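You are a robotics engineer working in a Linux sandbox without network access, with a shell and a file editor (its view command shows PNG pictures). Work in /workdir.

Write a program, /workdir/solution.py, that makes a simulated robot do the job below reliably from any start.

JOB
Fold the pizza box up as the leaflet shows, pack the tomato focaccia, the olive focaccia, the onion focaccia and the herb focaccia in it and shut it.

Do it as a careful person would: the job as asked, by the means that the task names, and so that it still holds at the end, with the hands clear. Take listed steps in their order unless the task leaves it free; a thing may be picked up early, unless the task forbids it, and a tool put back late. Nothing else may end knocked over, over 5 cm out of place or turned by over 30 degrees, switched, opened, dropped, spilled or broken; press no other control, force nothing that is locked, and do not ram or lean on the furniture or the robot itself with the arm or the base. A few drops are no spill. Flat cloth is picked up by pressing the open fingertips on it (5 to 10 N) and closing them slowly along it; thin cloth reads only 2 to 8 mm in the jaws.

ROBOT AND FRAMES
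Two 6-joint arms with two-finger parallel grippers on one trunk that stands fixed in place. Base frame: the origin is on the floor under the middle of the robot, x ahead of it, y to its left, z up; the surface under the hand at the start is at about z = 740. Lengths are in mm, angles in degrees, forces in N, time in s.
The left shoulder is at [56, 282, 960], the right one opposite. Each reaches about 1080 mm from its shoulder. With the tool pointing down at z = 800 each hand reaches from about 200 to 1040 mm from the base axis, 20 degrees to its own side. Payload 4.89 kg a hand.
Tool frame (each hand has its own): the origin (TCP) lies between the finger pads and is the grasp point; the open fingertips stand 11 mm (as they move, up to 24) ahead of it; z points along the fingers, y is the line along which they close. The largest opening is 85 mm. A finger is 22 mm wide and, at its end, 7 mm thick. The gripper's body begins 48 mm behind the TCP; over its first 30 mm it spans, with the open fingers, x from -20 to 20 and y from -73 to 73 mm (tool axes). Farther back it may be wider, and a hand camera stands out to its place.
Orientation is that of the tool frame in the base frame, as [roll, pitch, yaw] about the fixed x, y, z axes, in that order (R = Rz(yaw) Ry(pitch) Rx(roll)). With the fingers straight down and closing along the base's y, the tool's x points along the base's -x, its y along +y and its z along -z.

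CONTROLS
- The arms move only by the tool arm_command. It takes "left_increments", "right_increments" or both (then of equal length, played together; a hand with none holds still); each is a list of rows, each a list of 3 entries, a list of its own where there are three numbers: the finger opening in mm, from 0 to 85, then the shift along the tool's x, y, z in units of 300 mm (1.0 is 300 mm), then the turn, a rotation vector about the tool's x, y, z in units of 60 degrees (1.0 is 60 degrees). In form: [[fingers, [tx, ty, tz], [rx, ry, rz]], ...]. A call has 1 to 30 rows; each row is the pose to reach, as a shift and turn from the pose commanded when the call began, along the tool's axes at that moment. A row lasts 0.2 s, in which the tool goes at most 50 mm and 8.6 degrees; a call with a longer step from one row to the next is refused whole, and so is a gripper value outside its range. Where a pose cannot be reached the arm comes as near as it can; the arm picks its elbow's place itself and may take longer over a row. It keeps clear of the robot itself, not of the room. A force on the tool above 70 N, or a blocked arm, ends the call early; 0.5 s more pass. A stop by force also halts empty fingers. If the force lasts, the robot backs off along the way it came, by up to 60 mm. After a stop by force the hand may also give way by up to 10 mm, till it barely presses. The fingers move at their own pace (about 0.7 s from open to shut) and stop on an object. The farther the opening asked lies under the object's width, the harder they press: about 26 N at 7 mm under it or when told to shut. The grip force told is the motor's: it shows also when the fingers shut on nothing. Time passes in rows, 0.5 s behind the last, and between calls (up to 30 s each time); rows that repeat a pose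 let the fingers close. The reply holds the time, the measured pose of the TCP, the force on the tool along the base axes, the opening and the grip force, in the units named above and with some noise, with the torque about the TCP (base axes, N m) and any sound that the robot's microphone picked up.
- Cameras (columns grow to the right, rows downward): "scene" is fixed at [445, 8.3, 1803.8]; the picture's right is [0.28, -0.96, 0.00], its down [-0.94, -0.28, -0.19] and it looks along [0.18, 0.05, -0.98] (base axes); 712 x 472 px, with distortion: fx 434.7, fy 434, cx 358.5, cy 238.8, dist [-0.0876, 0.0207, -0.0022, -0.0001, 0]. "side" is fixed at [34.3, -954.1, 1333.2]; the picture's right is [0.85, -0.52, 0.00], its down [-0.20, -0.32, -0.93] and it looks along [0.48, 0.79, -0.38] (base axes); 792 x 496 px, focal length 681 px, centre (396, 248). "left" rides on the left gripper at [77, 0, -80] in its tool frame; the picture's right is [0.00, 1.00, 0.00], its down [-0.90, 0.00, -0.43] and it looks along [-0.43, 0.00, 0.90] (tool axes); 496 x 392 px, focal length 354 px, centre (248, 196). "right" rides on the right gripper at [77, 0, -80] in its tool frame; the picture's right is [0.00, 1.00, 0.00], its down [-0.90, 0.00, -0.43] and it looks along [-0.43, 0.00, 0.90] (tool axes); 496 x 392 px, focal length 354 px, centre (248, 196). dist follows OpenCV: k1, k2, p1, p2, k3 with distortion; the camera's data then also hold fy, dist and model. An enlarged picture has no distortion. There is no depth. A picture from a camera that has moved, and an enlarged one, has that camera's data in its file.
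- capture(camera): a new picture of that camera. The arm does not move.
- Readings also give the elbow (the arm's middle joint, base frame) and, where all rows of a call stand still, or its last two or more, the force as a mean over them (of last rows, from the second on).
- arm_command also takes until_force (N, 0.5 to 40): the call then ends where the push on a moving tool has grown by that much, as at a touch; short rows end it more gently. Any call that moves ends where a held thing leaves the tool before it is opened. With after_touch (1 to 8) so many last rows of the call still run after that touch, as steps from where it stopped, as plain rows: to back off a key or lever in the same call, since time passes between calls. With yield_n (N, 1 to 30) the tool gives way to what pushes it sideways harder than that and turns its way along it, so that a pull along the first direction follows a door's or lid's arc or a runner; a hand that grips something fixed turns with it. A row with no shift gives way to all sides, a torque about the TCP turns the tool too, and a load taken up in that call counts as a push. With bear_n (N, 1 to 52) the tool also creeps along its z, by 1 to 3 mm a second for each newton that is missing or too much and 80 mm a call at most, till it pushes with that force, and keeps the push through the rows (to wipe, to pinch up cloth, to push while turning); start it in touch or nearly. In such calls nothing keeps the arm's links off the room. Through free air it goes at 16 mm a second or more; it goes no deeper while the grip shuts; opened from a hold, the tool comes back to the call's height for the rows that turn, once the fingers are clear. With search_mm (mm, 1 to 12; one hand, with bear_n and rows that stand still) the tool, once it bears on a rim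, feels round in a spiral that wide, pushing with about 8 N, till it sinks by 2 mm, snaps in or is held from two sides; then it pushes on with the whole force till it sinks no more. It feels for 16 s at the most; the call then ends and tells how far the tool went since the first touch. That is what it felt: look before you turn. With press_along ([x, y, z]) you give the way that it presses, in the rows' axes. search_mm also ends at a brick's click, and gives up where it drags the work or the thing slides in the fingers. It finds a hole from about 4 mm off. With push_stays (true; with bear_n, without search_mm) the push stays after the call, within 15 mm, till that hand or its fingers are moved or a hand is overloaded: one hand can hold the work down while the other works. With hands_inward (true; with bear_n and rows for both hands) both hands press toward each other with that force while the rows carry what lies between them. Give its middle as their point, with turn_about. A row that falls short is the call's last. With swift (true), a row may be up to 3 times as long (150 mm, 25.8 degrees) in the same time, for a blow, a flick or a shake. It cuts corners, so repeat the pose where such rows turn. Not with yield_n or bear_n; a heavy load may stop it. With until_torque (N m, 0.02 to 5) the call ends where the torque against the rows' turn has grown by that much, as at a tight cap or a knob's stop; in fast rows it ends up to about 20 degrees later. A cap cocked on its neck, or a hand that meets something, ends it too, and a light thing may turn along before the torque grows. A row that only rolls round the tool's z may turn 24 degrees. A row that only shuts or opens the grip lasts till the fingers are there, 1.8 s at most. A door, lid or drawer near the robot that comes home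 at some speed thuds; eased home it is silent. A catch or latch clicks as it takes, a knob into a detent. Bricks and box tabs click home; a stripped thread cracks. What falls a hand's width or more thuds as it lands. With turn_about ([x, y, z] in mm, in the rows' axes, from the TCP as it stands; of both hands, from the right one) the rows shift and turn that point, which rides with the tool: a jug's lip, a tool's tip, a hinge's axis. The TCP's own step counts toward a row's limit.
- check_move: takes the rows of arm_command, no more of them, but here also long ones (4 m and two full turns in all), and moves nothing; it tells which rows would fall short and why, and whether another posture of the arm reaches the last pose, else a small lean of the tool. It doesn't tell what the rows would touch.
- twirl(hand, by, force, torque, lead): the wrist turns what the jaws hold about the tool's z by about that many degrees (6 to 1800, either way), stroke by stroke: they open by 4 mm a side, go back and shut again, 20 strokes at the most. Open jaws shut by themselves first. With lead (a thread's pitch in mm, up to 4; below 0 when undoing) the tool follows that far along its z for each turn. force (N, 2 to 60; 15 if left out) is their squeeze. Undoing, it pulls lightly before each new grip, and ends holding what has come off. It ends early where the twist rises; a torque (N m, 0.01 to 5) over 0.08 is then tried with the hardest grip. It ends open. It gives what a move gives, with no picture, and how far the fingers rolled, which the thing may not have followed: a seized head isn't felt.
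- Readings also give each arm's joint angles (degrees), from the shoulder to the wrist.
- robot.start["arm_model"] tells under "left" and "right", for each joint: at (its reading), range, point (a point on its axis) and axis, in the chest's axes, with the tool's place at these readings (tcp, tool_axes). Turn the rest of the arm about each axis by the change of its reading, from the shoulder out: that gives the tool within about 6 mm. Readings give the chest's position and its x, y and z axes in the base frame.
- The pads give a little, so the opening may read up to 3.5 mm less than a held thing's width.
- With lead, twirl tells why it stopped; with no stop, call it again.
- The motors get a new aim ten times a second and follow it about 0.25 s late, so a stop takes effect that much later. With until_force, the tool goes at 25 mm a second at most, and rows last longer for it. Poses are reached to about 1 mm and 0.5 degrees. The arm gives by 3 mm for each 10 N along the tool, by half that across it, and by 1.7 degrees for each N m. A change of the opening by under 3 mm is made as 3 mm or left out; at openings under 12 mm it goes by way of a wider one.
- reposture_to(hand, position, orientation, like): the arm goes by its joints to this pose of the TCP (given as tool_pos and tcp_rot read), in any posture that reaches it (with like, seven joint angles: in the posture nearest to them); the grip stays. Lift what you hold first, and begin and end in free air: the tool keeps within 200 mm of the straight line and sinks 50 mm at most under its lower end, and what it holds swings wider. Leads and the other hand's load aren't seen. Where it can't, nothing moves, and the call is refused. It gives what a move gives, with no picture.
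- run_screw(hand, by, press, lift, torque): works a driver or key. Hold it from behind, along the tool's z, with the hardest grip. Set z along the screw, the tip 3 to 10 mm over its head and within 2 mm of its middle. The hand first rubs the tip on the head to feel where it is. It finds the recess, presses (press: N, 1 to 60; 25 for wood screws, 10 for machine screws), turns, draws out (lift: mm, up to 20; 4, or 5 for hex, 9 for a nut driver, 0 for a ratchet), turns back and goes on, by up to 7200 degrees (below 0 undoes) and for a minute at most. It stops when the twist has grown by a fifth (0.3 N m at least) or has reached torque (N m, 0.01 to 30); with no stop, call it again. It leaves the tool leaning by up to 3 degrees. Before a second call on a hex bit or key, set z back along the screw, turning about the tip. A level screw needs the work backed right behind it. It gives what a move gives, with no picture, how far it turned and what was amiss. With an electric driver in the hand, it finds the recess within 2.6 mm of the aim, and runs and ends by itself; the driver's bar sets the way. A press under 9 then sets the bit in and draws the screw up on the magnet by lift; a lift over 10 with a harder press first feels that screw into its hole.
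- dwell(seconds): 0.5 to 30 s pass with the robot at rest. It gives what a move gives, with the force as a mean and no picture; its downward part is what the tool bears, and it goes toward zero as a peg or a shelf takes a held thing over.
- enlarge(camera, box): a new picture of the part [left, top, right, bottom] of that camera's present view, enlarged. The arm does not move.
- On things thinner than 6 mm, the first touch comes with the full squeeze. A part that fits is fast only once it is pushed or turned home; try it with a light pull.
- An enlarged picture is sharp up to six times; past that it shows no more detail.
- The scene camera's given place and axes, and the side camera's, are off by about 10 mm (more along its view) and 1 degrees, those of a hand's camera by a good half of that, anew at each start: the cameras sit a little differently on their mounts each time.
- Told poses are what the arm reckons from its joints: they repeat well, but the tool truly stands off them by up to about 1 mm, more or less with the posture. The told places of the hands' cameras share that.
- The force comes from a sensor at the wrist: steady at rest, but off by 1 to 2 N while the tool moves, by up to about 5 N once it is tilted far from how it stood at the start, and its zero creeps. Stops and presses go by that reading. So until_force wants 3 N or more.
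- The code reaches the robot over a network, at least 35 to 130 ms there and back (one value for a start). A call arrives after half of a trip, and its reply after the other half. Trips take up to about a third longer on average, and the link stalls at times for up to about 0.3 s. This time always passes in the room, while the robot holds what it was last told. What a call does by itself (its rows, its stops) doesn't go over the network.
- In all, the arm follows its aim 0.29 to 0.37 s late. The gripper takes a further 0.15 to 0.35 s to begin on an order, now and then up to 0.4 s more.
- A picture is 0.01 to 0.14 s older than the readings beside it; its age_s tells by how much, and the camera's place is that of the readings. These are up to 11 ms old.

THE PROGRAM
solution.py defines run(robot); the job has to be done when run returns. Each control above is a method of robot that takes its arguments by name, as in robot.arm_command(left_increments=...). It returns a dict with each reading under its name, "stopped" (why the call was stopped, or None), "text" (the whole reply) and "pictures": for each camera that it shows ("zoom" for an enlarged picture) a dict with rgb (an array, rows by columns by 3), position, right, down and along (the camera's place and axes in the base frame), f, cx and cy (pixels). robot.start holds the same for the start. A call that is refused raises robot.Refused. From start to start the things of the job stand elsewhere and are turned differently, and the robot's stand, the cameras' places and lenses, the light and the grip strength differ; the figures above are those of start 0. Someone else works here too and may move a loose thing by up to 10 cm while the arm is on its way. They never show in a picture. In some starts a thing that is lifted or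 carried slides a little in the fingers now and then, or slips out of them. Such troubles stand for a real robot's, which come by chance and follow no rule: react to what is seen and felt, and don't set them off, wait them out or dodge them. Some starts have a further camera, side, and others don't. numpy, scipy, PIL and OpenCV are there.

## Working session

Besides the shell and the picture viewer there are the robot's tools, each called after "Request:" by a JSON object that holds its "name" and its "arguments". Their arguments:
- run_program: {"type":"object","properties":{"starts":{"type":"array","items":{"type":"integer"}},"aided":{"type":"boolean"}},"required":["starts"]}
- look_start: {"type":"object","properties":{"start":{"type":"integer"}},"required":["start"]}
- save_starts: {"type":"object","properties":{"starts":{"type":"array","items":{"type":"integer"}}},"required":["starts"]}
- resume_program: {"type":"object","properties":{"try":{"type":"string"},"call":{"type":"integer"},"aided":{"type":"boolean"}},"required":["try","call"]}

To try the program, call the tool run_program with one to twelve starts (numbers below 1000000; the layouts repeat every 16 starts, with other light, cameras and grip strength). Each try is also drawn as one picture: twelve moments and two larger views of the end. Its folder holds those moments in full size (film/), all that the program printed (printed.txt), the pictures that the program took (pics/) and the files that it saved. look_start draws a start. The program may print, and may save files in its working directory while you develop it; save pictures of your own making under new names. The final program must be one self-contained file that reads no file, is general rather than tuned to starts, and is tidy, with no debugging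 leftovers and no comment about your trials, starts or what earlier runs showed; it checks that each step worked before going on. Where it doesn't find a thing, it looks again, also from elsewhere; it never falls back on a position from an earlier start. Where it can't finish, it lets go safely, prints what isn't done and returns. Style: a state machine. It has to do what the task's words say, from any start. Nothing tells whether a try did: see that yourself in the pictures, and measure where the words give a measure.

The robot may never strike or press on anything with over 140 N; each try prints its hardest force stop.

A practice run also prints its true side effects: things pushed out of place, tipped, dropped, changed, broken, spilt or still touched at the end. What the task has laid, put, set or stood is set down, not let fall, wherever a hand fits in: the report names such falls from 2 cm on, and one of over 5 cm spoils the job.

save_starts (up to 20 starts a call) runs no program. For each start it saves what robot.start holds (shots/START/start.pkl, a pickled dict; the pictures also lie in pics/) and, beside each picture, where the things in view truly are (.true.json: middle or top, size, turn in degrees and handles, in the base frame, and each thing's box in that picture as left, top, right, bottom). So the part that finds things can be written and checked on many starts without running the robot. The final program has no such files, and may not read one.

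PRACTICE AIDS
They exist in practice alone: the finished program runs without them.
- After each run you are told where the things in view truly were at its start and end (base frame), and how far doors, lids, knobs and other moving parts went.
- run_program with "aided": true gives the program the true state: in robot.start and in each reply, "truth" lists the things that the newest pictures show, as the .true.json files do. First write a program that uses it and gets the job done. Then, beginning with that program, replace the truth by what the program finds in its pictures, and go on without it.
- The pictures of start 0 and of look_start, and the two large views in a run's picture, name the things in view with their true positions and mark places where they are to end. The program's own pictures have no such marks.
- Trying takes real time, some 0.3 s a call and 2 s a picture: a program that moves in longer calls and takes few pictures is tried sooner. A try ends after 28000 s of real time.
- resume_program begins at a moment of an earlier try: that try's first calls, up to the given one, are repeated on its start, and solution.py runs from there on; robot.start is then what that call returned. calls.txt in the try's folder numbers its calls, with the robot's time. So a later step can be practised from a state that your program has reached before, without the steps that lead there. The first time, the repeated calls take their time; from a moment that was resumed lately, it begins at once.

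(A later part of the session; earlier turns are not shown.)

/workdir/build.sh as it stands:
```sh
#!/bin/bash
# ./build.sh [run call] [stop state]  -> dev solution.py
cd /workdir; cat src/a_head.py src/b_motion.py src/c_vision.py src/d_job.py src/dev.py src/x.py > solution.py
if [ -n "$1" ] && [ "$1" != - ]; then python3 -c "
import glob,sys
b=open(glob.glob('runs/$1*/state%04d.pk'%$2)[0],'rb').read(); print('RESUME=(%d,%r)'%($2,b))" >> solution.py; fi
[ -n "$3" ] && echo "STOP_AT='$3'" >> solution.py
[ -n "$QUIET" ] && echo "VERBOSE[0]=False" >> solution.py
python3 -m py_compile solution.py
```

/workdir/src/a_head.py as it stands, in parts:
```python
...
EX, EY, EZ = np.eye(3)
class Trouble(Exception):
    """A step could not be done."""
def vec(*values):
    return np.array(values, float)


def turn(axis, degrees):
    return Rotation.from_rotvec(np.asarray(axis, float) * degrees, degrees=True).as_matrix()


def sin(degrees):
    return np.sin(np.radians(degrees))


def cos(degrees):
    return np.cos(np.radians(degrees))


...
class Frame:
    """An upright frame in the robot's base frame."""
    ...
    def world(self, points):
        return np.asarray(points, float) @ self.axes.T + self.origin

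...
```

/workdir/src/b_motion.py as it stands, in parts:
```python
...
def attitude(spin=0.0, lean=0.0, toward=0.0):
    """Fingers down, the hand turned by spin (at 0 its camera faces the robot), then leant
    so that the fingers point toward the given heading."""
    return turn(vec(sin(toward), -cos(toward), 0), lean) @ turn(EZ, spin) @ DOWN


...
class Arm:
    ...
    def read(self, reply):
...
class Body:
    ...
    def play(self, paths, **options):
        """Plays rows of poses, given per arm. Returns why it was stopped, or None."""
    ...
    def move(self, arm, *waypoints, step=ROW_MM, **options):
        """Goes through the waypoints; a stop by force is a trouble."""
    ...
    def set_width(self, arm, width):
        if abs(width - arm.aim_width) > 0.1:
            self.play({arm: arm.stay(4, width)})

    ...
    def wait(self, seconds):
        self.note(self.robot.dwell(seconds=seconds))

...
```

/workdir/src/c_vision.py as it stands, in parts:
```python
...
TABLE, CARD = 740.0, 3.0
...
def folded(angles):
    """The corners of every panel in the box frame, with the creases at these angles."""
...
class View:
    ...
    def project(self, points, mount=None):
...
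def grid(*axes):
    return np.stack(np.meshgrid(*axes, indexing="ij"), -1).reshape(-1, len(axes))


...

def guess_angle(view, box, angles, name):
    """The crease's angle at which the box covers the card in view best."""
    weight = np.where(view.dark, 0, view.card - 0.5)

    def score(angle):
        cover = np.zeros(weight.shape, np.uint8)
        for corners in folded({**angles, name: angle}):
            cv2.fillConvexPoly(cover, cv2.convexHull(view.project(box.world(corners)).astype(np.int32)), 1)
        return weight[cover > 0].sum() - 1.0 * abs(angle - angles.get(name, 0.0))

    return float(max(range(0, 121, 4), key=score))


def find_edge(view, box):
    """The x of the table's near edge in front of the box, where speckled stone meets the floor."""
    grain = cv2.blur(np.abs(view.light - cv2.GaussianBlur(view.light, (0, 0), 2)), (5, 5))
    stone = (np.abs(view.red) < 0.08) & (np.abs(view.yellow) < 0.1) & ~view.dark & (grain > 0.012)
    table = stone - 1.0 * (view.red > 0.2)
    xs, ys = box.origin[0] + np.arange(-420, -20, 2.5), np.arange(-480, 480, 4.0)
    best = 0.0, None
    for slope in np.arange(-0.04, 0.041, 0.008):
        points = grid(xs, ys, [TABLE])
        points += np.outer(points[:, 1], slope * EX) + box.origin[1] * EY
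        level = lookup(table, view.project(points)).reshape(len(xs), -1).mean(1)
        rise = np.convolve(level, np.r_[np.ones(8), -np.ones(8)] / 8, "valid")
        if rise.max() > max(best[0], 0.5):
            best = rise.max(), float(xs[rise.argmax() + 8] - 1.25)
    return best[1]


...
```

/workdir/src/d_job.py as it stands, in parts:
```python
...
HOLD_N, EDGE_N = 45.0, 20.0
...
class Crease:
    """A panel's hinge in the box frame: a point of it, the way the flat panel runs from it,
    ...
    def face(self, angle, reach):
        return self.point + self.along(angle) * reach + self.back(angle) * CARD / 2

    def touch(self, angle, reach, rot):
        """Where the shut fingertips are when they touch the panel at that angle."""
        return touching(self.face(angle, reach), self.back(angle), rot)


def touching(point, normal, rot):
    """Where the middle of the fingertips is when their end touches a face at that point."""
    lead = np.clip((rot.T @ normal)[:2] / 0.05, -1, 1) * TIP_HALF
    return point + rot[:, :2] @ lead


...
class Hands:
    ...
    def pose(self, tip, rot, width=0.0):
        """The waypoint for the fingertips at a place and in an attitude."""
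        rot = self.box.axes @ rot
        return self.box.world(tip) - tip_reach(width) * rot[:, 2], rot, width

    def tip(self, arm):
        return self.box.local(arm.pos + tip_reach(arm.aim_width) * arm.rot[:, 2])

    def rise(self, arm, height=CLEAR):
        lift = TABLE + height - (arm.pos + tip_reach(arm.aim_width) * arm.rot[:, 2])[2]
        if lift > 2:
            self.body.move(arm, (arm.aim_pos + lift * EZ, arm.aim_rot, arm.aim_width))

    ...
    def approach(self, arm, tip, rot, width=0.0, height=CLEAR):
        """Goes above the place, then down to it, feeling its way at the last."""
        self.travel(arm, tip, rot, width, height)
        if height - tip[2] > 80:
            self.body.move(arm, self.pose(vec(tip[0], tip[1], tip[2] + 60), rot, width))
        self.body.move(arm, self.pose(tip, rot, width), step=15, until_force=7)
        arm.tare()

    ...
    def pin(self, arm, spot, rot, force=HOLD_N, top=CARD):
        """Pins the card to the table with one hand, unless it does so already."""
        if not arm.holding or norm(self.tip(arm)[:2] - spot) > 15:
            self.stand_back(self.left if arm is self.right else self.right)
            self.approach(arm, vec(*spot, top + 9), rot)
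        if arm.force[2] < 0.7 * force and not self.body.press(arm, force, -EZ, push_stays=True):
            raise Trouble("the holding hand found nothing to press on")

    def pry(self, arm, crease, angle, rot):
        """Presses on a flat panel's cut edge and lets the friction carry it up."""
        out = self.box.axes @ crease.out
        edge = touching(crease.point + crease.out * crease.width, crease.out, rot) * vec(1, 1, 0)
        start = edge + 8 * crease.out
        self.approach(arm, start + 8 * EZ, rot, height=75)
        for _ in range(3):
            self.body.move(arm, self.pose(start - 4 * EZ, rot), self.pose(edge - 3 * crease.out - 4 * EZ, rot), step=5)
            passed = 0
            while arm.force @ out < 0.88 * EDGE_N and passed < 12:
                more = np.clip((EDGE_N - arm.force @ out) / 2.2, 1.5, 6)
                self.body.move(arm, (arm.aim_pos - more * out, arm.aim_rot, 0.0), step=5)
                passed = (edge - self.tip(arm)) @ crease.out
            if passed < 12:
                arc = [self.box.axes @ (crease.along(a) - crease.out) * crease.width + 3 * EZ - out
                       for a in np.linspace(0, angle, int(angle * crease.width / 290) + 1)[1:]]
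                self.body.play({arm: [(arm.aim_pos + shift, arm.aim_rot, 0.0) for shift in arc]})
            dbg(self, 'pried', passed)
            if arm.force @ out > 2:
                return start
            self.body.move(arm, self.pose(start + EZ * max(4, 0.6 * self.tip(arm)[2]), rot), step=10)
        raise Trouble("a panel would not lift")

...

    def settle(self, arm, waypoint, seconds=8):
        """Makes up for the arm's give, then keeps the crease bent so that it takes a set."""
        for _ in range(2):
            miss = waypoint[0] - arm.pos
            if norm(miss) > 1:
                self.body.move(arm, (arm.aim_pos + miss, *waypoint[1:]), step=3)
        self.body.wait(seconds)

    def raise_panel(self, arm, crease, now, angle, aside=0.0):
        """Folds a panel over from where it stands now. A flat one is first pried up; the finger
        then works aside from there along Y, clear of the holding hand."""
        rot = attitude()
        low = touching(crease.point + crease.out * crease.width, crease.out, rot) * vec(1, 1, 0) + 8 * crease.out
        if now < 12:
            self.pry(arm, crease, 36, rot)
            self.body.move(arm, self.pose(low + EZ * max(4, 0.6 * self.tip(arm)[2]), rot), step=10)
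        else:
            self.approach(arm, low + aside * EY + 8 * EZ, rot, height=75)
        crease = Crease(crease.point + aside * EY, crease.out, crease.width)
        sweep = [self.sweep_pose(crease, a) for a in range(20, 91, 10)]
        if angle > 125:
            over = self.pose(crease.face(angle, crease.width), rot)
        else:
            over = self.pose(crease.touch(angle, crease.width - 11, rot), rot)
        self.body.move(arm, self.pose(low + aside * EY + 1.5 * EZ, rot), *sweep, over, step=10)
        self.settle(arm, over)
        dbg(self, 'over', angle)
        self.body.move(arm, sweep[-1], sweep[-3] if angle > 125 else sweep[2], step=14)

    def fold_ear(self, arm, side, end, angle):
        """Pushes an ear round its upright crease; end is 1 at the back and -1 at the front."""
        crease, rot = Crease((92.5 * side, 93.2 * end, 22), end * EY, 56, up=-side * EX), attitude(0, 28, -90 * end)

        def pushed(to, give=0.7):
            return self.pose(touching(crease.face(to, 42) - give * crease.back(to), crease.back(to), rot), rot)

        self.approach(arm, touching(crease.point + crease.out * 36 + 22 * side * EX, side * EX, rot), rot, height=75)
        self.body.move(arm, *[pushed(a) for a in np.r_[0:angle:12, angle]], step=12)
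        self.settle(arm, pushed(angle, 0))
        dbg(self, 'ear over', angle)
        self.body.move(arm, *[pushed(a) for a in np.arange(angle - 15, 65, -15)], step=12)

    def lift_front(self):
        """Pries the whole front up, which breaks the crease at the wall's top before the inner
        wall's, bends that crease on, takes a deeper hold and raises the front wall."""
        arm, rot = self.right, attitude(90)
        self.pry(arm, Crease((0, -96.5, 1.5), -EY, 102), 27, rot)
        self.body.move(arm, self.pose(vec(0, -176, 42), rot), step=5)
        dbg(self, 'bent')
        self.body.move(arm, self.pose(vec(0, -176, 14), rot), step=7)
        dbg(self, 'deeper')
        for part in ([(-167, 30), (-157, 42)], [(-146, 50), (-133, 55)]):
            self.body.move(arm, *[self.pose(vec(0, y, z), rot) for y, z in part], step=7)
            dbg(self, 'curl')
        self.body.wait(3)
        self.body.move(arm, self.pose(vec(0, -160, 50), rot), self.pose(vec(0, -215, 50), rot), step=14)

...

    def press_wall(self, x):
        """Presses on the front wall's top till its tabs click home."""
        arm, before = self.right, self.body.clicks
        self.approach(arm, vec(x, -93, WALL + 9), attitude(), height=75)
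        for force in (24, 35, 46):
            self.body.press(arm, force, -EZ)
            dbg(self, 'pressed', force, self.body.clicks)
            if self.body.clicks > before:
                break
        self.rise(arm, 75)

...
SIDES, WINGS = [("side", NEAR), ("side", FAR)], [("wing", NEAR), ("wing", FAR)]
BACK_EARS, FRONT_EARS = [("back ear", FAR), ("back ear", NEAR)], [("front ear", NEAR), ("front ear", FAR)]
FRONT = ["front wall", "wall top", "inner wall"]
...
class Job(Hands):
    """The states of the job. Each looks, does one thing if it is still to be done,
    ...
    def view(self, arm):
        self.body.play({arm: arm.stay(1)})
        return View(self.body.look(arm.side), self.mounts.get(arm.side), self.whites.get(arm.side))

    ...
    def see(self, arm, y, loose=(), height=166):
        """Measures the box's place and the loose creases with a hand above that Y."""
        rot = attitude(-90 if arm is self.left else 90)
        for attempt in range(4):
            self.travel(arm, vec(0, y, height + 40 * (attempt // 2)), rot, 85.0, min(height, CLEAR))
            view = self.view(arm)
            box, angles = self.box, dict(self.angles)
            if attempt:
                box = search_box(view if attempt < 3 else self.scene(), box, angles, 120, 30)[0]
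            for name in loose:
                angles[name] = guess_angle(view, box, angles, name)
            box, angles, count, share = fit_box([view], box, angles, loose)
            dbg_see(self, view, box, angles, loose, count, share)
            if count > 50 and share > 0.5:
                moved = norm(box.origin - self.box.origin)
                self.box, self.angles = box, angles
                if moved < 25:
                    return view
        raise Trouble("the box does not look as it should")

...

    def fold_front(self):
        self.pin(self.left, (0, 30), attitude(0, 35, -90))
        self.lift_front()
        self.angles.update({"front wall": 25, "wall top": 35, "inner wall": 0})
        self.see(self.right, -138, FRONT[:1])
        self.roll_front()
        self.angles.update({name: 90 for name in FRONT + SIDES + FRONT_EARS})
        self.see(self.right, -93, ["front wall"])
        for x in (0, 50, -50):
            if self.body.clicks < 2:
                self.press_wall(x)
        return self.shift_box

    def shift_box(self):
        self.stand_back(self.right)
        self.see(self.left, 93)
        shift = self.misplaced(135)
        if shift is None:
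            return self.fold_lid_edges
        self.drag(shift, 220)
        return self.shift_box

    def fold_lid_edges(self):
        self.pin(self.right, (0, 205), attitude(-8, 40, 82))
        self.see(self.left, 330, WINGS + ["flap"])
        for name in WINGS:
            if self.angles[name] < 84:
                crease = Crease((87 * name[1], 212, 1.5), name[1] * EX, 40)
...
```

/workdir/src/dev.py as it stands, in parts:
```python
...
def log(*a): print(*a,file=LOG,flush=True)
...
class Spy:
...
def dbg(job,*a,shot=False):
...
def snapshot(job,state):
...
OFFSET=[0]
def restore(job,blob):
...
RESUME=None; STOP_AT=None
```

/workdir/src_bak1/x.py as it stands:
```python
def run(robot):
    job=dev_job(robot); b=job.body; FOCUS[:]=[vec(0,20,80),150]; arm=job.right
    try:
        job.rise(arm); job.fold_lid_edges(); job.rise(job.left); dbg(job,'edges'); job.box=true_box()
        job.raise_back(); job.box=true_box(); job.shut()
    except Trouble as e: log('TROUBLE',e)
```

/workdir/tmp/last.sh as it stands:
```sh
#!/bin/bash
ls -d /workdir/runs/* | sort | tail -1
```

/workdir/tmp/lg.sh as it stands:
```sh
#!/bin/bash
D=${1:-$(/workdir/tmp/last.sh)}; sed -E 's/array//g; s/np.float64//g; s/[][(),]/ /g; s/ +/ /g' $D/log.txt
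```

```bash
cd /workdir; tmp/lg.sh
```

```text
== fold_front @165 t=320
 #5 pried 2.2 | fB=88 nB=88 fS=78 nS=77 fF=84 nF=84 FW=11 WT=21 IW=14 | R 1. -191.3 46.4 F -0.4 -8.2 2.4 
 #7 bent | FW=3 WT=51 IW=12 | R 0.5 -177.6 43. F 0.2 -3.7 1.8 
 #9 deeper | | R 0.6 -177.5 14.8 F -0.2 -3.1 1.5 
 #11 curl | FW=24 IW=10 | R 0. -157.6 41.5 F -0.2 -1.5 -1.3 
 #13 curl | FW=47 WT=54 IW=8 | R 0.5 -133.9 57.7 F 0.1 -5.4 4.4 
 #20 see0 188 0.91 moved 0.1 0.6 -0.3 err 1. -1.7 -0.2 FW=20 23 | FW=23 WT=29 IW=1
 #25 rolled | fS=83 nS=83 fF=106 nF=106 FW=92 WT=60 IW=21 | R -0.2 -79.5 47.3 F -3.9 -3.5 9.6 
 #27 astride | fS=87 nS=87 fF=93 nF=93 FW=90 WT=69 IW=66 | R -0.2 -78.9 23.9 F 0.1 0.4 3.6 
 #29 pinch 27.6 2.7 | fF=91 nF=91 WT=71 IW=77 | R 0.1 -83.6 21.5 F -0.7 -0. 2.6 
 STOP stopped in row 4 right hand : the held thing left the tool; the commanded pose is now the measured one
 #32 pinch 27.3 1.1 | FW=88 WT=79 IW=80 | R -0.1 -85.7 9.3 F 0.1 1.5 2.2 
 #34 pinch 16.1 4.7 | WT=74 IW=98 | R -0. -89.7 7.5 F 0.9 5.5 -0.2 
 #36 pinch 9.3 31.8 | FW=90 WT=71 IW=109 | R -0. -92.5 8. F 0.5 7.5 0.5 
 #43 see1 128 0.72 moved -1.1 0.5 -0.1 err -1.1 -0.2 -0.3 FW=88 90 | 
 HEARD click click
 #46 pressed 24 2 | fS=89 nS=89 WT=81 IW=98 | R 0. -91.5 51.3 F -5.5 0.1 22.8 
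```

```bash
cd /workdir; cat > src/x_main.py <<'E'
def run(robot):
    job=Job(Spy(robot)); state=job.survey
    if RESUME: OFFSET[0]=RESUME[0]; state=restore(job,RESUME[1])
    from collections import Counter; visits=Counter()
    try:
        while state:
            snapshot(job,state); visits[state.__name__]+=1
            if visits[state.__name__]>9 or state.__name__==STOP_AT: break
            state=state()
    except Exception: log(traceback.format_exc()[-700:])
E
cp src/x_main.py src/x.py
./build.sh 036_start6 165
```

```text
(no output)
```

Request:
{"name": "resume_program", "arguments": {"try": "036_start6", "call": 165, "aided": true}}

```text
start 6: the program ran to its end; ended at 434 s after 90 calls; force stops 0; side effects: none; picture: runs/040_start6/film.png
truly, at the start (base frame, mm): pizza box middle [627.0, 121.0, 741.0], turned -3.0 degrees; tomato focaccia middle [767.0, -153.0, 760.0], turned -168.0 degrees; pizza box inside top [627.0, 123.0, 743.0], turned -3.0 degrees; olive focaccia middle [787.0, -231.0, 760.0], turned -174.0 degrees; onion focaccia middle [792.0, -311.0, 760.0], turned -168.0 degrees; herb focaccia middle [812.0, -389.0, 760.0], turned -174.0 degrees; pizza box left side middle [512.0, 126.0, 741.0], turned to 0.0 degrees (shut 90.0, open 0.0); pizza box left back ear middle [518.0, 247.0, 741.0], turned to 0.0 degrees (shut 90.0, open 0.0); pizza box back wall middle [633.0, 242.0, 741.0], turned to -0.0 degrees (shut 90.0, open 0.0); pizza box left front ear middle [506.0, 4.0, 741.0], turned to -0.0 degrees (shut 90.0, open 0.0); pizza box front wall middle [621.0, 0.0, 741.0], turned to -0.0 degrees (shut 90.0, open 0.0); pizza box left lid wing middle [533.0, 365.0, 741.0], turned to 0.0 degrees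 (shut 90.0, open 0.0); pizza box wall top middle [620.0, -27.0, 741.0], turned to -0.0 degrees (shut 90.0, open 0.0); pizza box right side middle [743.0, 115.0, 741.0], turned to 0.0 degrees (shut 90.0, open 0.0); pizza box lid middle [638.0, 357.0, 741.0], turned to 0.0 degrees (shut 90.0, open 0.0); pizza box right back ear middle [748.0, 236.0, 741.0], turned to 0.0 degrees (shut 90.0, open 0.0)
truly, at the end (base frame, mm): pizza box middle [594.0, 97.0, 742.0], turned -1.0 degrees; tomato focaccia middle [767.0, -153.0, 760.0], turned -168.0 degrees; pizza box inside top [594.0, 99.0, 743.0], turned -1.0 degrees; olive focaccia middle [787.0, -231.0, 760.0], turned -174.0 degrees; onion focaccia middle [792.0, -311.0, 760.0], turned -168.0 degrees; herb focaccia middle [812.0, -389.0, 760.0], turned -174.0 degrees; pizza box inner wall middle [591.0, -15.0, 796.0], turned to 68.9 degrees (shut 90.0, open 0.0); pizza box wall top middle [591.0, -34.0, 779.0], turned to 30.7 degrees (shut 90.0, open 0.0); pizza box front wall middle [591.0, -16.0, 759.0], turned to 46.0 degrees (shut 90.0, open 0.0); pizza box right back ear middle [663.0, 190.0, 769.0], turned to 88.0 degrees (shut 90.0, open 0.0); pizza box left front ear middle [526.0, 2.0, 769.0], turned to 83.5 degrees (shut 90.0, open 0.0); pizza box left back ear middle [528.0, 193.0, 769.0], turned to 87.8 degrees (shut 90.0, open 0.0); pizza box right front ear middle [657.0, 0.0, 769.0], turned to 84.4 degrees (shut 90.0, open 0.0); pizza box back wall middle [596.0, 218.0, 741.0], turned to -0.0 degrees (shut 90.0, open 0.0); pizza box right side middle [688.0, 95.0, 765.0], turned to 82.9 degrees (shut 90.0, open 0.0); pizza box left side middle [499.0, 99.0, 765.0], turned to 83.1 degrees (shut 90.0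, open 0.0)
truly, parts that move: pizza box left side turns from 90 (shut) to 0 (open) degrees: 0 at the start, 0 to 90.7 on the way, 83.1 at the end; pizza box left back ear turns from 90 (shut) to 0 (open) degrees: 0 at the start, 0 to 87.8 on the way, 87.8 at the end; pizza box back wall turns from 90 (shut) to 0 (open) degrees: -0 at the start, -0 to -0 on the way, -0 at the end; pizza box left front ear turns from 90 (shut) to 0 (open) degrees: -0 at the start, -0 to 104.9 on the way, 83.5 at the end; pizza box front wall turns from 90 (shut) to 0 (open) degrees: -0 at the start, -0 to 92.2 on the way, 46 at the end; pizza box left lid wing turns from 90 (shut) to 0 (open) degrees: 0 at the start, 0 to 0 on the way, 0 at the end; pizza box wall top turns from 90 (shut) to 0 (open) degrees: -0 at the start, -0 to 58.4 on the way, 30.7 at the end; pizza box right side turns from 90 (shut) to 0 (open) degrees: 0 at the start, 0 to 90.7 on the way, 82.9 at the end
```

```bash
cd /workdir; tmp/lg.sh | tail -n +14
```

```text
 STOP stopped in row 3 right hand : the held thing left the tool; the commanded pose is now the measured one
 #36 pinch 13.6 2.9 | fS=88 nS=88 FW=90 WT=54 IW=119 | R -0.5 -90.7 6.8 F -0.4 -1.2 -1. 
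 #38 pinch 9.3 22.0 | WT=58 IW=121 | R -0.5 -93.1 7.5 F -2.9 0.4 0. 
 #45 see1 110 0.5 moved 5.3 -8.5 -0.1 err 5.1 -9.4 -0.4 FW=61 51 | fS=83 nS=83 fF=84 nF=84 FW=51 WT=31 IW=69
 #48 pressed 24 0 | fS=90 nS=90 fF=87 nF=87 FW=48 WT=38 IW=86 | R 0.4 -92. 49.4 F -2.6 -0.8 19.9 
 #50 pressed 35 0 | | R 0.5 -92.1 49. F -5.9 -1.6 33.7 
 #52 pressed 46 0 | | R 0.5 -92.2 48.6 F -11. -5.4 45.4 
 #58 pressed 24 0 | FW=46 | R 50. -92.3 49.5 F -5.2 -0.9 22.6 
 #60 pressed 35 0 | | R 50. -92.1 48.8 F -8.3 -4. 34.1 
 #62 pressed 46 0 | | R 50.1 -92.2 48.6 F -11.3 -5.8 44.8 
 #68 pressed 24 0 | | R -49.3 -91.2 49.1 F -5.3 -0.8 23.1 
 #70 pressed 35 0 | | R -49.3 -91.5 48.8 F -6.2 -1.6 34.8 
 #72 pressed 46 0 | | R -49.4 -91.9 48.6 F -10.5 -5.5 44.8 
== shift_box @239 t=419
 #80 see2 63 0.3 moved -2.7 10.1 1.2 err 3.6 0.8 0.8 | fS=83 nS=83 fF=84 nF=84 WT=31 IW=69
 #83 see3 15 0.07 moved -9.6 -57.5 -9.5 err -5. -66.6 -9.9 | 
 #86 see4 17 0.07 moved -14. -47.8 -9.7 err -9.1 -56.9 -10.1 | 
 #90 see5 92 0.37 moved -2. 8.8 1.2 err 4.3 -0.5 0.8 | 
Traceback most recent call last :
 File "solution.py" line 1359 in run
 state=state 
 File "solution.py" line 1125 in shift_box
 self.see self.left 93 
 ~~~~~~~~^^^^^^^^^^^^^^^
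 File "solution.py" line 961 in see
 raise Trouble "the box does not look as it should" 
<run_path>.Trouble: the box does not look as it should
```

```bash
cd /workdir; tmp/lg.sh | head -14; cat tmp/coll.py | head -60; ls runs/021_start0 runs/022_start0 | head -60 | tr '\n' ' '
```

```text
== fold_front @165 t=320
 #5 pried 2.2 | fB=88 nB=88 fS=78 nS=77 fF=84 nF=84 FW=13 WT=17 IW=14 | R 0.5 -192.2 45.7 F 0.2 -8.4 1.9 
 #7 bent | FW=3 WT=51 IW=12 | R 0.2 -177.3 42.7 F 0.2 -3.9 2.1 
 #9 deeper | IW=11 | R 0.2 -176.9 14.3 F -0.2 -3.3 1.4 
 #11 curl | FW=26 WT=48 | R -0.3 -157.2 41.9 F -0.1 -1.6 -1.4 
 #13 curl | FW=46 WT=52 IW=8 | R 0.6 -134.4 57.4 F -1.5 -5.7 4.8 
 #20 see0 188 0.91 moved 0.1 1.6 -0.3 err 1. -0.8 -0.3 FW=20 23 | FW=23 WT=28 IW=1
 #25 rolled | fS=82 nS=82 fF=104 nF=105 FW=92 WT=52 IW=30 | R 0. -80.4 47.7 F -4.5 -4.1 10.1 
 STOP stopped in row 7 right hand : the held thing left the tool; the commanded pose is now the measured one
 #28 astride | fS=86 nS=86 fF=90 nF=90 FW=88 IW=85 | R 0.5 -80.6 23.5 F -1.3 0.2 3.8 
 STOP stopped in row 3 right hand : the held thing left the tool; the commanded pose is now the measured one
 #31 pinch 27.9 1.8 | IW=98 | R 0.6 -84.6 21. F -1.1 2.4 1.1 
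 #33 pinch 27.6 2.0 | WT=50 IW=106 | R 0.2 -85.2 8.3 F -0.4 2.7 1.4 
 STOP stopped in row 3 right hand : the held thing left the tool; the commanded pose is now the measured one
import sys,pickle;sys.path.insert(0,'/workdir')
exec(open('/workdir/src/a_head.py').read()+open('/workdir/src/b_motion.py').read())
np.set_printoptions(precision=1,suppress=True,linewidth=200)
st=pickle.load(open('/workdir/shots/0/start.pkl','rb'))
L,Rr=Arm('left',st),Arm('right',st)
def seg(a,b,r,n=5): return [(*(np.array(a,float)+(np.array(b,float)-a)*f),r) for f in np.linspace(0,1,n)]
def hand(w=0):
    S=[];f=w/85;t=tip_reach(w)
    for s in(1,-1):
        for x in(-6,6):
            S+=seg((x,s*(w/2+4),t-5),(x,s*(w/2+7),t-40),5.5)
            S+=seg((x*1.3,s*(w/2+22),t-48),(x*1.5,s*(53+13*f),-63-24*f),9.5)
            S+=seg((x*1.5,s*(53+13*f),-63-24*f),(x*1.5,s*25,-85),10,3)
    S+=seg((0,-20,-75),(0,20,-75),24,3)+seg((0,0,-125),(0,0,-190),40)
    S+=seg((-43,0,-93),(-43,0,-110),17,2)+[(82,0,-95,19)]+seg((40,0,-122),(70,0,-105),6,3)
    return np.array(S)
def spheres(arm,pos,rot,w=0):
    q=arm.solve(pos,rot)
    H=hand(w);H[:,:3]=H[:,:3]@rot.T+pos
    if q is None: return H,None
    P,A,_,_=arm.chain(q)
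    c=pos-242*rot[:,2]
    S=seg(c+25*rot[:,2],c-25*rot[:,2],42,3)+seg(c,P[4],40,4)+seg(P[4]-25*A[4],P[4]+25*A[4],42,3)+seg(P[4],P[3],42,4)+seg(P[3],P[2],45,10)
    return np.vstack([H,S]),q
def dist(A,B): return (np.linalg.norm(A[:,None,:3]-B[None,:,:3],axis=2)-A[:,None,3]-B[None,:,3]).min()
def tp(F,p,R,w=0): R=F.axes@R; return F.world(p)-tip_reach(w)*R[:,2],R
if __name__=='__main__':
    for s,arm in(('left',L),('right',Rr)):
        print(arm.solve(vec(*st[s+'_tool_pos']),DOWN),st[s+'_joint angles'])
    print(L.solve(vec(677.9,367.1,1000.3),Rotation.from_euler('xyz',[-179.6,-24.8,176.4],degrees=True).as_matrix()),[-6.1,32.8,65.4,73.7,93.7,-8.9])
    for c in [(590,100),(750,100),(750,250)]:
        F=Frame((*c,740),0)
        for name,HR in dict(side35=attitude(0,35,90),side35b=attitude(-30,35,60),up30=attitude(-90,30,90),dn30=attitude(90,30,90)).items():
            A,q=spheres(Rr,*tp(F,(0,0,3),HR))
            o=[]
            for p in [(-151,20,0),(-90,20,38),(151,20,0),(90,20,38),(-50,90,12),(50,90,12)]:
                B,q2=spheres(L,*tp(F,p,attitude()))
                o.append((round(dist(A,B)),round(L.slack(*tp(F,p,attitude())))))
            print(c,name,round(Rr.slack(*tp(F,(0,0,3),HR))),o)
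runs/021_start0: calls.txt film film.png log.txt pics printed.txt shot00.png shot01.png shot02.png shot03.png shot04.png shot05.png shot06.png shot07.png shot08.png shot09.png shot10.png shot11.png solution.py  runs/022_start0: calls.txt film film.png log.txt pics printed.txt shot00.png shot01.png shot02.png shot03.png shot04.png shot05.png shot06.png shot07.png shot08.png shot09.png shot10.png shot11.png solution.py 
```

```bash
cd /workdir; cat > src/x.py <<'E'
def run(robot):
    j=Job(Spy(robot)); restore(j,RESUME[1]); j.box=Frame(j.box.world(vec(0.1,1.6,0)),j.box.yaw-.3)
    arm=j.right; arm.aim_width=27; b=j.body
    try:
        dbg(j,'start')
        for y,z,w in((-90.5,20,14),(-93.4,20,0),(-93.4,15,0),(-93.4,10,0),(-93.4,5,0),(-93.4,2,0)):
            b.move(arm,*[j.pose(vec(0,y,z),attitude(),w)]*2,step=4); dbg(j,'pinch',arm.width,arm.grip)
        b.set_width(arm,30); dbg(j,'open'); j.rise(arm,75); dbg(j,'up')
        j.press_wall(0)
    except Exception: log(traceback.format_exc()[-700:])
E
./build.sh 036_start6 165; sed -n '195,199p' runs/040_start6/calls.txt | cut -c1-150
```

```text
195 367.8 s arm_command
196 368.9 s arm_command
197 368.9 s capture
198 370.6 s arm_command
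199 370.7 s capture
```

Request:
{"name": "resume_program", "arguments": {"try": "040_start6", "call": 196, "aided": true}}

```text
start 6: the program ran to its end; ended at 394 s after 27 calls; force stops 0; side effects: pizza carton is still touched; pizza carton inner is still touched; picture: runs/041_start6/film.png
truly, at the start (base frame, mm): pizza box middle [627.0, 121.0, 741.0], turned -3.0 degrees; tomato focaccia middle [767.0, -153.0, 760.0], turned -168.0 degrees; pizza box inside top [627.0, 123.0, 743.0], turned -3.0 degrees; olive focaccia middle [787.0, -231.0, 760.0], turned -174.0 degrees; onion focaccia middle [792.0, -311.0, 760.0], turned -168.0 degrees; herb focaccia middle [812.0, -389.0, 760.0], turned -174.0 degrees; pizza box left side middle [512.0, 126.0, 741.0], turned to 0.0 degrees (shut 90.0, open 0.0); pizza box left back ear middle [518.0, 247.0, 741.0], turned to 0.0 degrees (shut 90.0, open 0.0); pizza box back wall middle [633.0, 242.0, 741.0], turned to -0.0 degrees (shut 90.0, open 0.0); pizza box left front ear middle [506.0, 4.0, 741.0], turned to -0.0 degrees (shut 90.0, open 0.0); pizza box front wall middle [621.0, 0.0, 741.0], turned to -0.0 degrees (shut 90.0, open 0.0); pizza box left lid wing middle [533.0, 365.0, 741.0], turned to 0.0 degrees (shut 90.0, open 0.0); pizza box wall top middle [620.0, -27.0, 741.0], turned to -0.0 degrees (shut 90.0, open 0.0); pizza box right side middle [743.0, 115.0, 741.0], turned to 0.0 degrees (shut 90.0, open 0.0); pizza box lid middle [638.0, 357.0, 741.0], turned to 0.0 degrees (shut 90.0, open 0.0); pizza box right back ear middle [748.0, 236.0, 741.0], turned to 0.0 degrees (shut 90.0, open 0.0)
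truly, at the end (base frame, mm): pizza box middle [595.0, 97.0, 741.0], turned -1.0 degrees; tomato focaccia middle [767.0, -153.0, 760.0], turned -168.0 degrees; pizza box inside top [595.0, 99.0, 743.0], turned -1.0 degrees; olive focaccia middle [787.0, -231.0, 760.0], turned -174.0 degrees; onion focaccia middle [792.0, -311.0, 760.0], turned -168.0 degrees; herb focaccia middle [812.0, -389.0, 760.0], turned -174.0 degrees; pizza box inner wall middle [592.0, -8.0, 790.0], turned to 82.9 degrees (shut 90.0, open 0.0); pizza box wall top middle [592.0, -31.0, 782.0], turned to 35.7 degrees (shut 90.0, open 0.0); pizza box front wall middle [592.0, -15.0, 760.0], turned to 49.8 degrees (shut 90.0, open 0.0); pizza box back wall middle [597.0, 218.0, 741.0], turned to 0.0 degrees (shut 90.0, open 0.0); pizza box right back ear middle [663.0, 190.0, 767.0], turned to 88.0 degrees (shut 90.0, open 0.0); pizza box right front ear middle [656.0, 1.0, 767.0], turned to 86.4 degrees (shut 90.0, open 0.0); pizza box left back ear middle [531.0, 193.0, 767.0], turned to 87.8 degrees (shut 90.0, open 0.0); pizza box right side middle [688.0, 95.0, 766.0], turned to 86.6 degrees (shut 90.0, open 0.0); pizza box left side middle [502.0, 99.0, 766.0], turned to 86.7 degrees (shut 90.0, open 0.0); pizza box lid middle [600.0, 333.0, 742.0], turned to -0.0 degrees (shut 90.0, open 0.0)
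truly, parts that move: pizza box left side turns from 90 (shut) to 0 (open) degrees: 0 at the start, 0 to 90.5 on the way, 86.7 at the end; pizza box left back ear turns from 90 (shut) to 0 (open) degrees: 0 at the start, 0 to 87.8 on the way, 87.8 at the end; pizza box back wall turns from 90 (shut) to 0 (open) degrees: -0 at the start, -0 to -0 on the way, 0 at the end; pizza box left front ear turns from 90 (shut) to 0 (open) degrees: -0 at the start, -0 to 104.9 on the way, 86.1 at the end; pizza box front wall turns from 90 (shut) to 0 (open) degrees: -0 at the start, -0 to 92.2 on the way, 49.8 at the end; pizza box left lid wing turns from 90 (shut) to 0 (open) degrees: 0 at the start, 0 to 0 on the way, 0 at the end; pizza box wall top turns from 90 (shut) to 0 (open) degrees: -0 at the start, -0 to 60.5 on the way, 35.7 at the end; pizza box right side turns from 90 (shut) to 0 (open) degrees: 0 at the start, 0 to 90.5 on the way, 86.6 at the end
```

```bash
cd /workdir; tmp/lg.sh
```

```text
 #0 start | IW=98 WT=51 FW=88 fF=89 nF=89 fB=88 nB=88 fS=86 nS=86 | R 0.5 -84.7 21. F -0.4 2.4 1.5 
 #2 pinch 14.9 3.3 | IW=114 WT=56 | R -0.4 -90.2 18.7 F 3.4 4.6 0.2 
 #4 pinch 9.3 31.4 | IW=122 WT=58 FW=91 | R -0.4 -93. 17.9 F 2.3 4.5 0.4 
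 #6 pinch 9.3 31.3 | | R -0.4 -93. 17.9 F -0.7 2.5 10.6 
 #8 pinch 9.3 31.7 | fS=88 | R -0.4 -93. 17.8 F -2.9 0.6 19.9 
 #10 pinch 9.3 32.1 | IW=120 WT=60 nS=88 | R -0.4 -93.1 17.7 F -6. -1.4 30.6 
 #12 pinch 9.3 31.7 | | R -0.4 -93.1 17.6 F -7.6 -2.6 37.1 
 #14 open | IW=108 WT=51 FW=89 | R -0.7 -92.1 18.5 F 0.3 2.8 1.1 
 #16 up | IW=75 WT=35 FW=62 fF=86 nF=86 fS=83 nS=83 | R -0.8 -92.9 58.2 F 1.6 0.2 2.3 
 #21 pressed 24 0 | IW=88 FW=50 nF=88 fS=90 nS=90 | R -0.3 -90.6 50.4 F -4.7 2. 22.7 
 #23 pressed 35 0 | fF=88 | R -0.2 -90.6 50.3 F -7.4 0.1 33.6 
 #25 pressed 46 0 | fF=91 nF=91 | R -0.2 -90.4 50.1 F -8.3 0.3 44.2 
```

```bash
cd /workdir; python3 - <<'E'
p='src/d_job.py'; s=open(p).read()
a=s.index('    def pry(self'); b=s.index('    def settle(')
s=s[:a]+'''    def lever(self, arm, crease, angle, force):
        """Presses toward a crease and swings round it, so that the friction carries the panel up.
        Tells whether the panel is still on the finger."""
        out, start = self.box.axes @ crease.out, self.tip(arm)
        while arm.force @ out < 0.88 * force:
            if (start - self.tip(arm)) @ crease.out > 10:
                return arm.force @ out > 2
            more = np.clip((force - arm.force @ out) / 2.2, 1.5, 5)
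            self.body.move(arm, (arm.aim_pos - more * out, arm.aim_rot, 0.0), step=5)
        spoke = crease.out * crease.width + EZ * max(0, start[2] - CARD / 2)
        arc = [self.box.axes @ (turn(np.cross(crease.out, EZ), a) @ spoke - spoke) + 3 * EZ - out
               for a in np.linspace(0, angle, int(angle * crease.width / 290) + 1)[1:]]
        self.body.play({arm: [(arm.aim_pos + shift, arm.aim_rot, 0.0) for shift in arc]})
        return arm.force @ out > 2

    def beside(self, crease, rot):
        """Where the fingertips stand on the table next to a flat panel's edge."""
        return touching(crease.point + crease.out * (crease.width + 8), crease.out, rot) * vec(1, 1, 0)

    def pry(self, arm, crease, angle, rot):
        """Lifts a flat panel by its cut edge."""
        start = self.beside(crease, rot)
        self.approach(arm, start + 8 * EZ, rot, height=75)
        for _ in range(3):
            self.body.move(arm, self.pose(start - 4 * EZ, rot), self.pose(start - 11 * crease.out - 4 * EZ, rot), step=5)
            held = self.lever(arm, crease, angle, EDGE_N)
            dbg(self, 'pried', held)
            if held:
                return
            self.body.move(arm, self.pose(start + EZ * max(4, 0.6 * self.tip(arm)[2]), rot), step=10)
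        raise Trouble("a panel would not lift")

    def sweep(self, crease, rot):
        """The waypoints by which an upright finger pushes a panel up to 90 degrees."""
        tips = [touching(crease.face(angle, crease.width), crease.out, rot) - crease.out * 3 - EZ * 11
                for angle in range(20, 91, 10)]
        return [self.pose(tip, rot) for tip in [self.beside(crease, rot) + 1.5 * EZ] + tips]

'''+s[b:]
a=s.index('        low = touching(crease.point + crease.out * crease.width, crease.out, rot)'); b=s.index('    def fold_ear(')
s=s[:a]+'''        if now < 12:
            self.pry(arm, crease, 36, rot)
            self.body.move(arm, self.pose(self.beside(crease, rot) + EZ * max(4, 0.6 * self.tip(arm)[2]), rot), step=10)
        else:
            self.approach(arm, self.beside(crease, rot) + aside * EY + 8 * EZ, rot, height=75)
        crease = Crease(crease.point + aside * EY, crease.out, crease.width)
        sweep = self.sweep(crease, rot)
        if angle > 125:
            over = self.pose(crease.face(angle, crease.width), rot)
        else:
            over = self.pose(crease.touch(angle, crease.width - 11, rot), rot)
        self.body.move(arm, *sweep, over, step=10)
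        self.settle(arm, over)
        dbg(self, 'over', angle)
        self.body.move(arm, sweep[-1], sweep[-3] if angle > 125 else sweep[3], step=14)

'''+s[b:]
a=s.index('    def lift_front(self):'); b=s.index('    def press_wall(')
s=s[:a]+'''    def crease_front(self):
        """Pries the whole front up, which breaks the crease at the front wall's top, and bends
        that crease far over: once it is soft, the inner wall's spring drives the tabs into their slots."""
        arm, rot, top = self.right, attitude(90), Crease((0, -144.5, 1.5), -EY, 54)
        self.pry(arm, Crease((0, -96.5, 1.5), -EY, 102), 27, rot)
        arc = [self.pose(top.touch(angle, 38, rot), rot) for angle in (90, 100, 110, 120, 128)]
        self.body.move(arm, self.pose(vec(0, -176, 42), rot), *arc, step=5)
        self.settle(arm, arc[-1])
        dbg(self, 'creased')
        self.body.move(arm, arc[0], self.pose(vec(0, -195, 45), rot), step=14)

    def raise_front(self, now):
        """Raises the front wall by its top crease."""
        arm, rot, wall = self.right, attitude(90), Crease((0, -96.5, 1.5), -EY, 49.5)
        self.approach(arm, vec(0, -205, 14), rot, height=110)
        if now < 12:
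            self.body.move(arm, self.pose(vec(0, -159, 13), rot), step=8)
            held = self.lever(arm, wall, 45, 13)
            dbg(self, 'levered', held)
            self.body.move(arm, *[self.pose(vec(0, *place), rot) for place in ((-160, 36), (-185, 25))], step=10)
        sweep = self.sweep(wall, rot)
        self.body.move(arm, *sweep[:-1], self.pose(vec(0, -110, 38), rot), step=8)
        self.body.wait(8)
        dbg(self, 'raised')
        self.body.move(arm, sweep[3], self.pose(vec(0, -165, 40), rot), step=14)

    def straddle(self, outer, lean, width):
        """The waypoint with the gripping edge of the right hand's outer fingertip at (Y, Z)."""
        middle = vec(0, *outer) + width / 2 * vec(0, cos(lean), sin(lean))
        return self.pose(middle, attitude(0, lean, 90), width)

    def roll_front(self):
        """Shuts the front wall with one finger while the other rolls the inner wall over the ears,
        comes down astride the wall and pinches the inner wall's foot over its slots."""
        arm = self.right
        self.approach(arm, vec(0, -190, 55), attitude(0, 35, 90), 42.0, 110)
        self.body.move(arm, *[self.straddle((y, 41), 35, 42) for y in (-170, -100)], step=8)
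        dbg(self, 'closed')
        for part in ([(39, 27, 40), (36, 20, 38)], [(27, 10, 37), (20, 0, 36)]):
            self.body.move(arm, *[self.straddle((-99, z), lean, width) for z, lean, width in part], step=3)
            dbg(self, 'rolled')
        for y, z, width in ((-85, 20, 27), (-85.5, 8, 27), (-90.5, 8, 14), (-93.6, 8, 0)):
            self.body.move(arm, *[self.pose(vec(0, y, z), attitude(), width)] * 2, step=4)
            dbg(self, 'pinch', arm.width, arm.grip)
        self.body.set_width(arm, 30)
        self.rise(arm, 75)

'''+s[b:]
a=s.index('    def fold_front(self):'); b=s.index('    def shift_box(')
s=s[:a]+'''    def fold_front(self):
        self.pin(self.left, (0, 30), attitude(0, 35, -90))
        self.see(self.right, -138, FRONT[:2])
        wall, top = (self.angles[name] for name in FRONT[:2])
        if wall < 12 and top < 35:
            self.crease_front()
            self.angles["wall top"] = 65
        elif wall < 35:
            self.raise_front(wall)
            self.angles["front wall"] = 48
        else:
            self.roll_front()
            self.angles.update({name: 90 for name in FRONT + SIDES + FRONT_EARS})
            return self.latch_front
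        return self.fold_front

    def latch_front(self):
        self.see(self.right, -93, ["front wall"])
        if self.angles["front wall"] < 80:
            self.angles.update({"wall top": 65, "inner wall": 65})
            return self.fold_front
        for x in (0, 50, -50):
            if self.body.clicks < 2:
                self.press_wall(x)
        return self.shift_box

'''+s[b:]
s=s.replace('''            for name in loose:
                angles[name] = guess_angle(view, box, angles, name)
''','''            for names in [loose] if loose == FRONT[:2] else [[name] for name in loose]:
                angles = guess_angles(view, box, angles, names)
''')
open(p,'w').write(s)
p='src/c_vision.py'; s=open(p).read()
a=s.index('def guess_angle('); b=s.index('def find_edge(')
s=s[:a]+'''def guess_angles(view, box, angles, names):
    """The angles with those of the named creases chosen so that the box covers the card in view best."""
    weight = np.where(view.dark, 0, view.card - 0.5)
    before = np.array([angles.get(name, 0.0) for name in names])

    def score(values):
        cover = np.zeros(weight.shape, np.uint8)
        for corners in folded({**angles, **dict(zip(names, values))}):
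            cv2.fillConvexPoly(cover, cv2.convexHull(view.project(box.world(corners)).astype(np.int32)), 1)
        return weight[cover > 0].sum() - np.abs(values - before).sum()

    best = max(grid(*[np.arange(0, 121, 4.0 * len(names))] * len(names)), key=score)
    return {**angles, **dict(zip(names, best))}


'''+s[b:]
open(p,'w').write(s)
E
cp src/x_main.py src/x.py; ./build.sh 036_start6 165 shift_box
```

```text
(no output)
```

Request:
{"name": "resume_program", "arguments": {"try": "036_start6", "call": 165, "aided": true}}

```text
start 6: the program ran to its end; ended at 420 s after 60 calls; force stops 0; side effects: pizza carton is still touched; picture: runs/042_start6/film.png
truly, at the start (base frame, mm): pizza box middle [627.0, 121.0, 741.0], turned -3.0 degrees; tomato focaccia middle [767.0, -153.0, 760.0], turned -168.0 degrees; pizza box inside top [627.0, 123.0, 743.0], turned -3.0 degrees; olive focaccia middle [787.0, -231.0, 760.0], turned -174.0 degrees; onion focaccia middle [792.0, -311.0, 760.0], turned -168.0 degrees; herb focaccia middle [812.0, -389.0, 760.0], turned -174.0 degrees; pizza box left side middle [512.0, 126.0, 741.0], turned to 0.0 degrees (shut 90.0, open 0.0); pizza box left back ear middle [518.0, 247.0, 741.0], turned to 0.0 degrees (shut 90.0, open 0.0); pizza box back wall middle [633.0, 242.0, 741.0], turned to -0.0 degrees (shut 90.0, open 0.0); pizza box left front ear middle [506.0, 4.0, 741.0], turned to -0.0 degrees (shut 90.0, open 0.0); pizza box front wall middle [621.0, 0.0, 741.0], turned to -0.0 degrees (shut 90.0, open 0.0); pizza box left lid wing middle [533.0, 365.0, 741.0], turned to 0.0 degrees (shut 90.0, open 0.0); pizza box wall top middle [620.0, -27.0, 741.0], turned to -0.0 degrees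 (shut 90.0, open 0.0); pizza box right side middle [743.0, 115.0, 741.0], turned to 0.0 degrees (shut 90.0, open 0.0); pizza box lid middle [638.0, 357.0, 741.0], turned to 0.0 degrees (shut 90.0, open 0.0); pizza box right back ear middle [748.0, 236.0, 741.0], turned to 0.0 degrees (shut 90.0, open 0.0)
truly, at the end (base frame, mm): pizza box middle [595.0, 98.0, 741.0], turned -1.0 degrees; tomato focaccia middle [767.0, -153.0, 760.0], turned -168.0 degrees; pizza box inside top [595.0, 99.0, 743.0], turned -1.0 degrees; olive focaccia middle [787.0, -231.0, 760.0], turned -174.0 degrees; onion focaccia middle [792.0, -311.0, 760.0], turned -168.0 degrees; herb focaccia middle [812.0, -389.0, 760.0], turned -174.0 degrees; pizza box back wall middle [597.0, 218.0, 741.0], turned to 0.0 degrees (shut 90.0, open 0.0); pizza box right back ear middle [662.0, 190.0, 766.0], turned to 88.0 degrees (shut 90.0, open 0.0); pizza box left back ear middle [532.0, 193.0, 766.0], turned to 87.7 degrees (shut 90.0, open 0.0); pizza box right side middle [687.0, 96.0, 766.0], turned to 88.7 degrees (shut 90.0, open 0.0); pizza box left side middle [503.0, 100.0, 766.0], turned to 88.7 degrees (shut 90.0, open 0.0); pizza box wall top middle [593.0, 4.0, 790.0], turned to 81.6 degrees (shut 90.0, open 0.0); pizza box inner wall middle [593.0, 8.0, 767.0], turned to 97.5 degrees (shut 90.0, open 0.0); pizza box front wall middle [593.0, 1.0, 766.0], turned to 89.5 degrees (shut 90.0, open 0.0); pizza box right front ear middle [656.0, 3.0, 766.0], turned to 89.6 degrees (shut 90.0, open 0.0); pizza box lid middle [600.0, 334.0, 741.0], turned to -0.0 degrees (shut 90.0, open 0.0)
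truly, parts that move: pizza box left side turns from 90 (shut) to 0 (open) degrees: 0 at the start, 0 to 92 on the way, 88.7 at the end; pizza box left back ear turns from 90 (shut) to 0 (open) degrees: 0 at the start, 0 to 87.8 on the way, 87.7 at the end; pizza box back wall turns from 90 (shut) to 0 (open) degrees: -0 at the start, -0 to -0 on the way, 0 at the end; pizza box left front ear turns from 90 (shut) to 0 (open) degrees: -0 at the start, -0 to 117.4 on the way, 89.6 at the end; pizza box front wall turns from 90 (shut) to 0 (open) degrees: -0 at the start, -0 to 91 on the way, 89.5 at the end; pizza box left lid wing turns from 90 (shut) to 0 (open) degrees: 0 at the start, 0 to 0 on the way, 0 at the end; pizza box wall top turns from 90 (shut) to 0 (open) degrees: -0 at the start, -0 to 123.9 on the way, 81.6 at the end; pizza box right side turns from 90 (shut) to 0 (open) degrees: 0 at the start, 0 to 92 on the way, 88.7 at the end
```

```bash
cd /workdir; tmp/lg.sh
```

```text
== fold_front @165 t=320
 #3 see0 206 0.93 moved -0. 0.5 -0.1 err 0.9 -0.9 -0.0 FW=4 0 WT=-9 -0 | fB=88 nB=88 fS=78 nS=77 fF=84 nF=84
 #9 pried True | FW=12 WT=19 IW=14 | R 0.1 -191.1 46.2 F 0.3 -7.5 1.6 
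 #13 creased | FW=7 WT=117 IW=9 | R 0.1 -132.2 32.5 F 0.4 -3.3 0.8 
== fold_front @180 t=349
 #19 see1 207 0.93 moved 0.3 1.6 -0.2 err 1.2 -1.3 -0.2 FW=4 1 WT=67 68 | FW=1 WT=68 IW=2
 #27 levered True | WT=124 IW=4 | R -0.2 -148.8 12.9 F -0.7 -9.2 1.1 
 #31 raised | fS=80 nS=79 fF=116 nF=117 FW=85 WT=83 IW=-0 | R -0.2 -109.2 50.3 F -5.5 -4.8 26.6 
== fold_front @198 t=384
 #37 see2 188 0.89 moved 0. -0.4 0.0 err 0.2 -1.7 -0.2 FW=38 38 WT=69 70 | fF=84 nF=84 FW=38 WT=70
 #40 closed | fF=99 nF=100 FW=83 WT=72 IW=2 | R 0.3 -83.1 53.7 F -0.7 -3.8 1.4 
 #42 rolled | fS=89 nS=89 fF=106 nF=107 FW=87 WT=88 IW=6 | R 0.2 -81. 43.9 F 1.8 -0.3 4.7 
 #44 rolled | fS=92 nS=92 fF=103 nF=103 FW=91 WT=56 IW=69 | R 0.5 -77.6 33.2 F -2.6 3.8 28.7 
 STOP stopped in row 3 right hand : the held thing left the tool; the commanded pose is now the measured one
 #47 pinch 25.7 1.7 | fS=90 nS=90 fF=90 nF=90 FW=88 WT=94 IW=58 | R 0.2 -85.1 20.3 F 1.7 1.8 1.3 
 #49 pinch 28.5 1.2 | WT=97 IW=60 | R 0.6 -85.4 9. F 1.9 1.7 2.7 
 #51 pinch 18.3 16.3 | WT=78 IW=90 | R 0.1 -88.1 8.5 F 3.2 5.9 1.7 
 #53 pinch 9.3 31.9 | WT=72 IW=108 | R 0.1 -92.6 9.2 F 2.1 3. 2.5 
 HEARD click click
== latch_front @221 t=414
 #60 see3 159 0.89 moved -0.6 0.7 -0.1 err -0.4 -1. -0.3 FW=88 90 | WT=82 IW=98
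== shift_box @225 t=420
```

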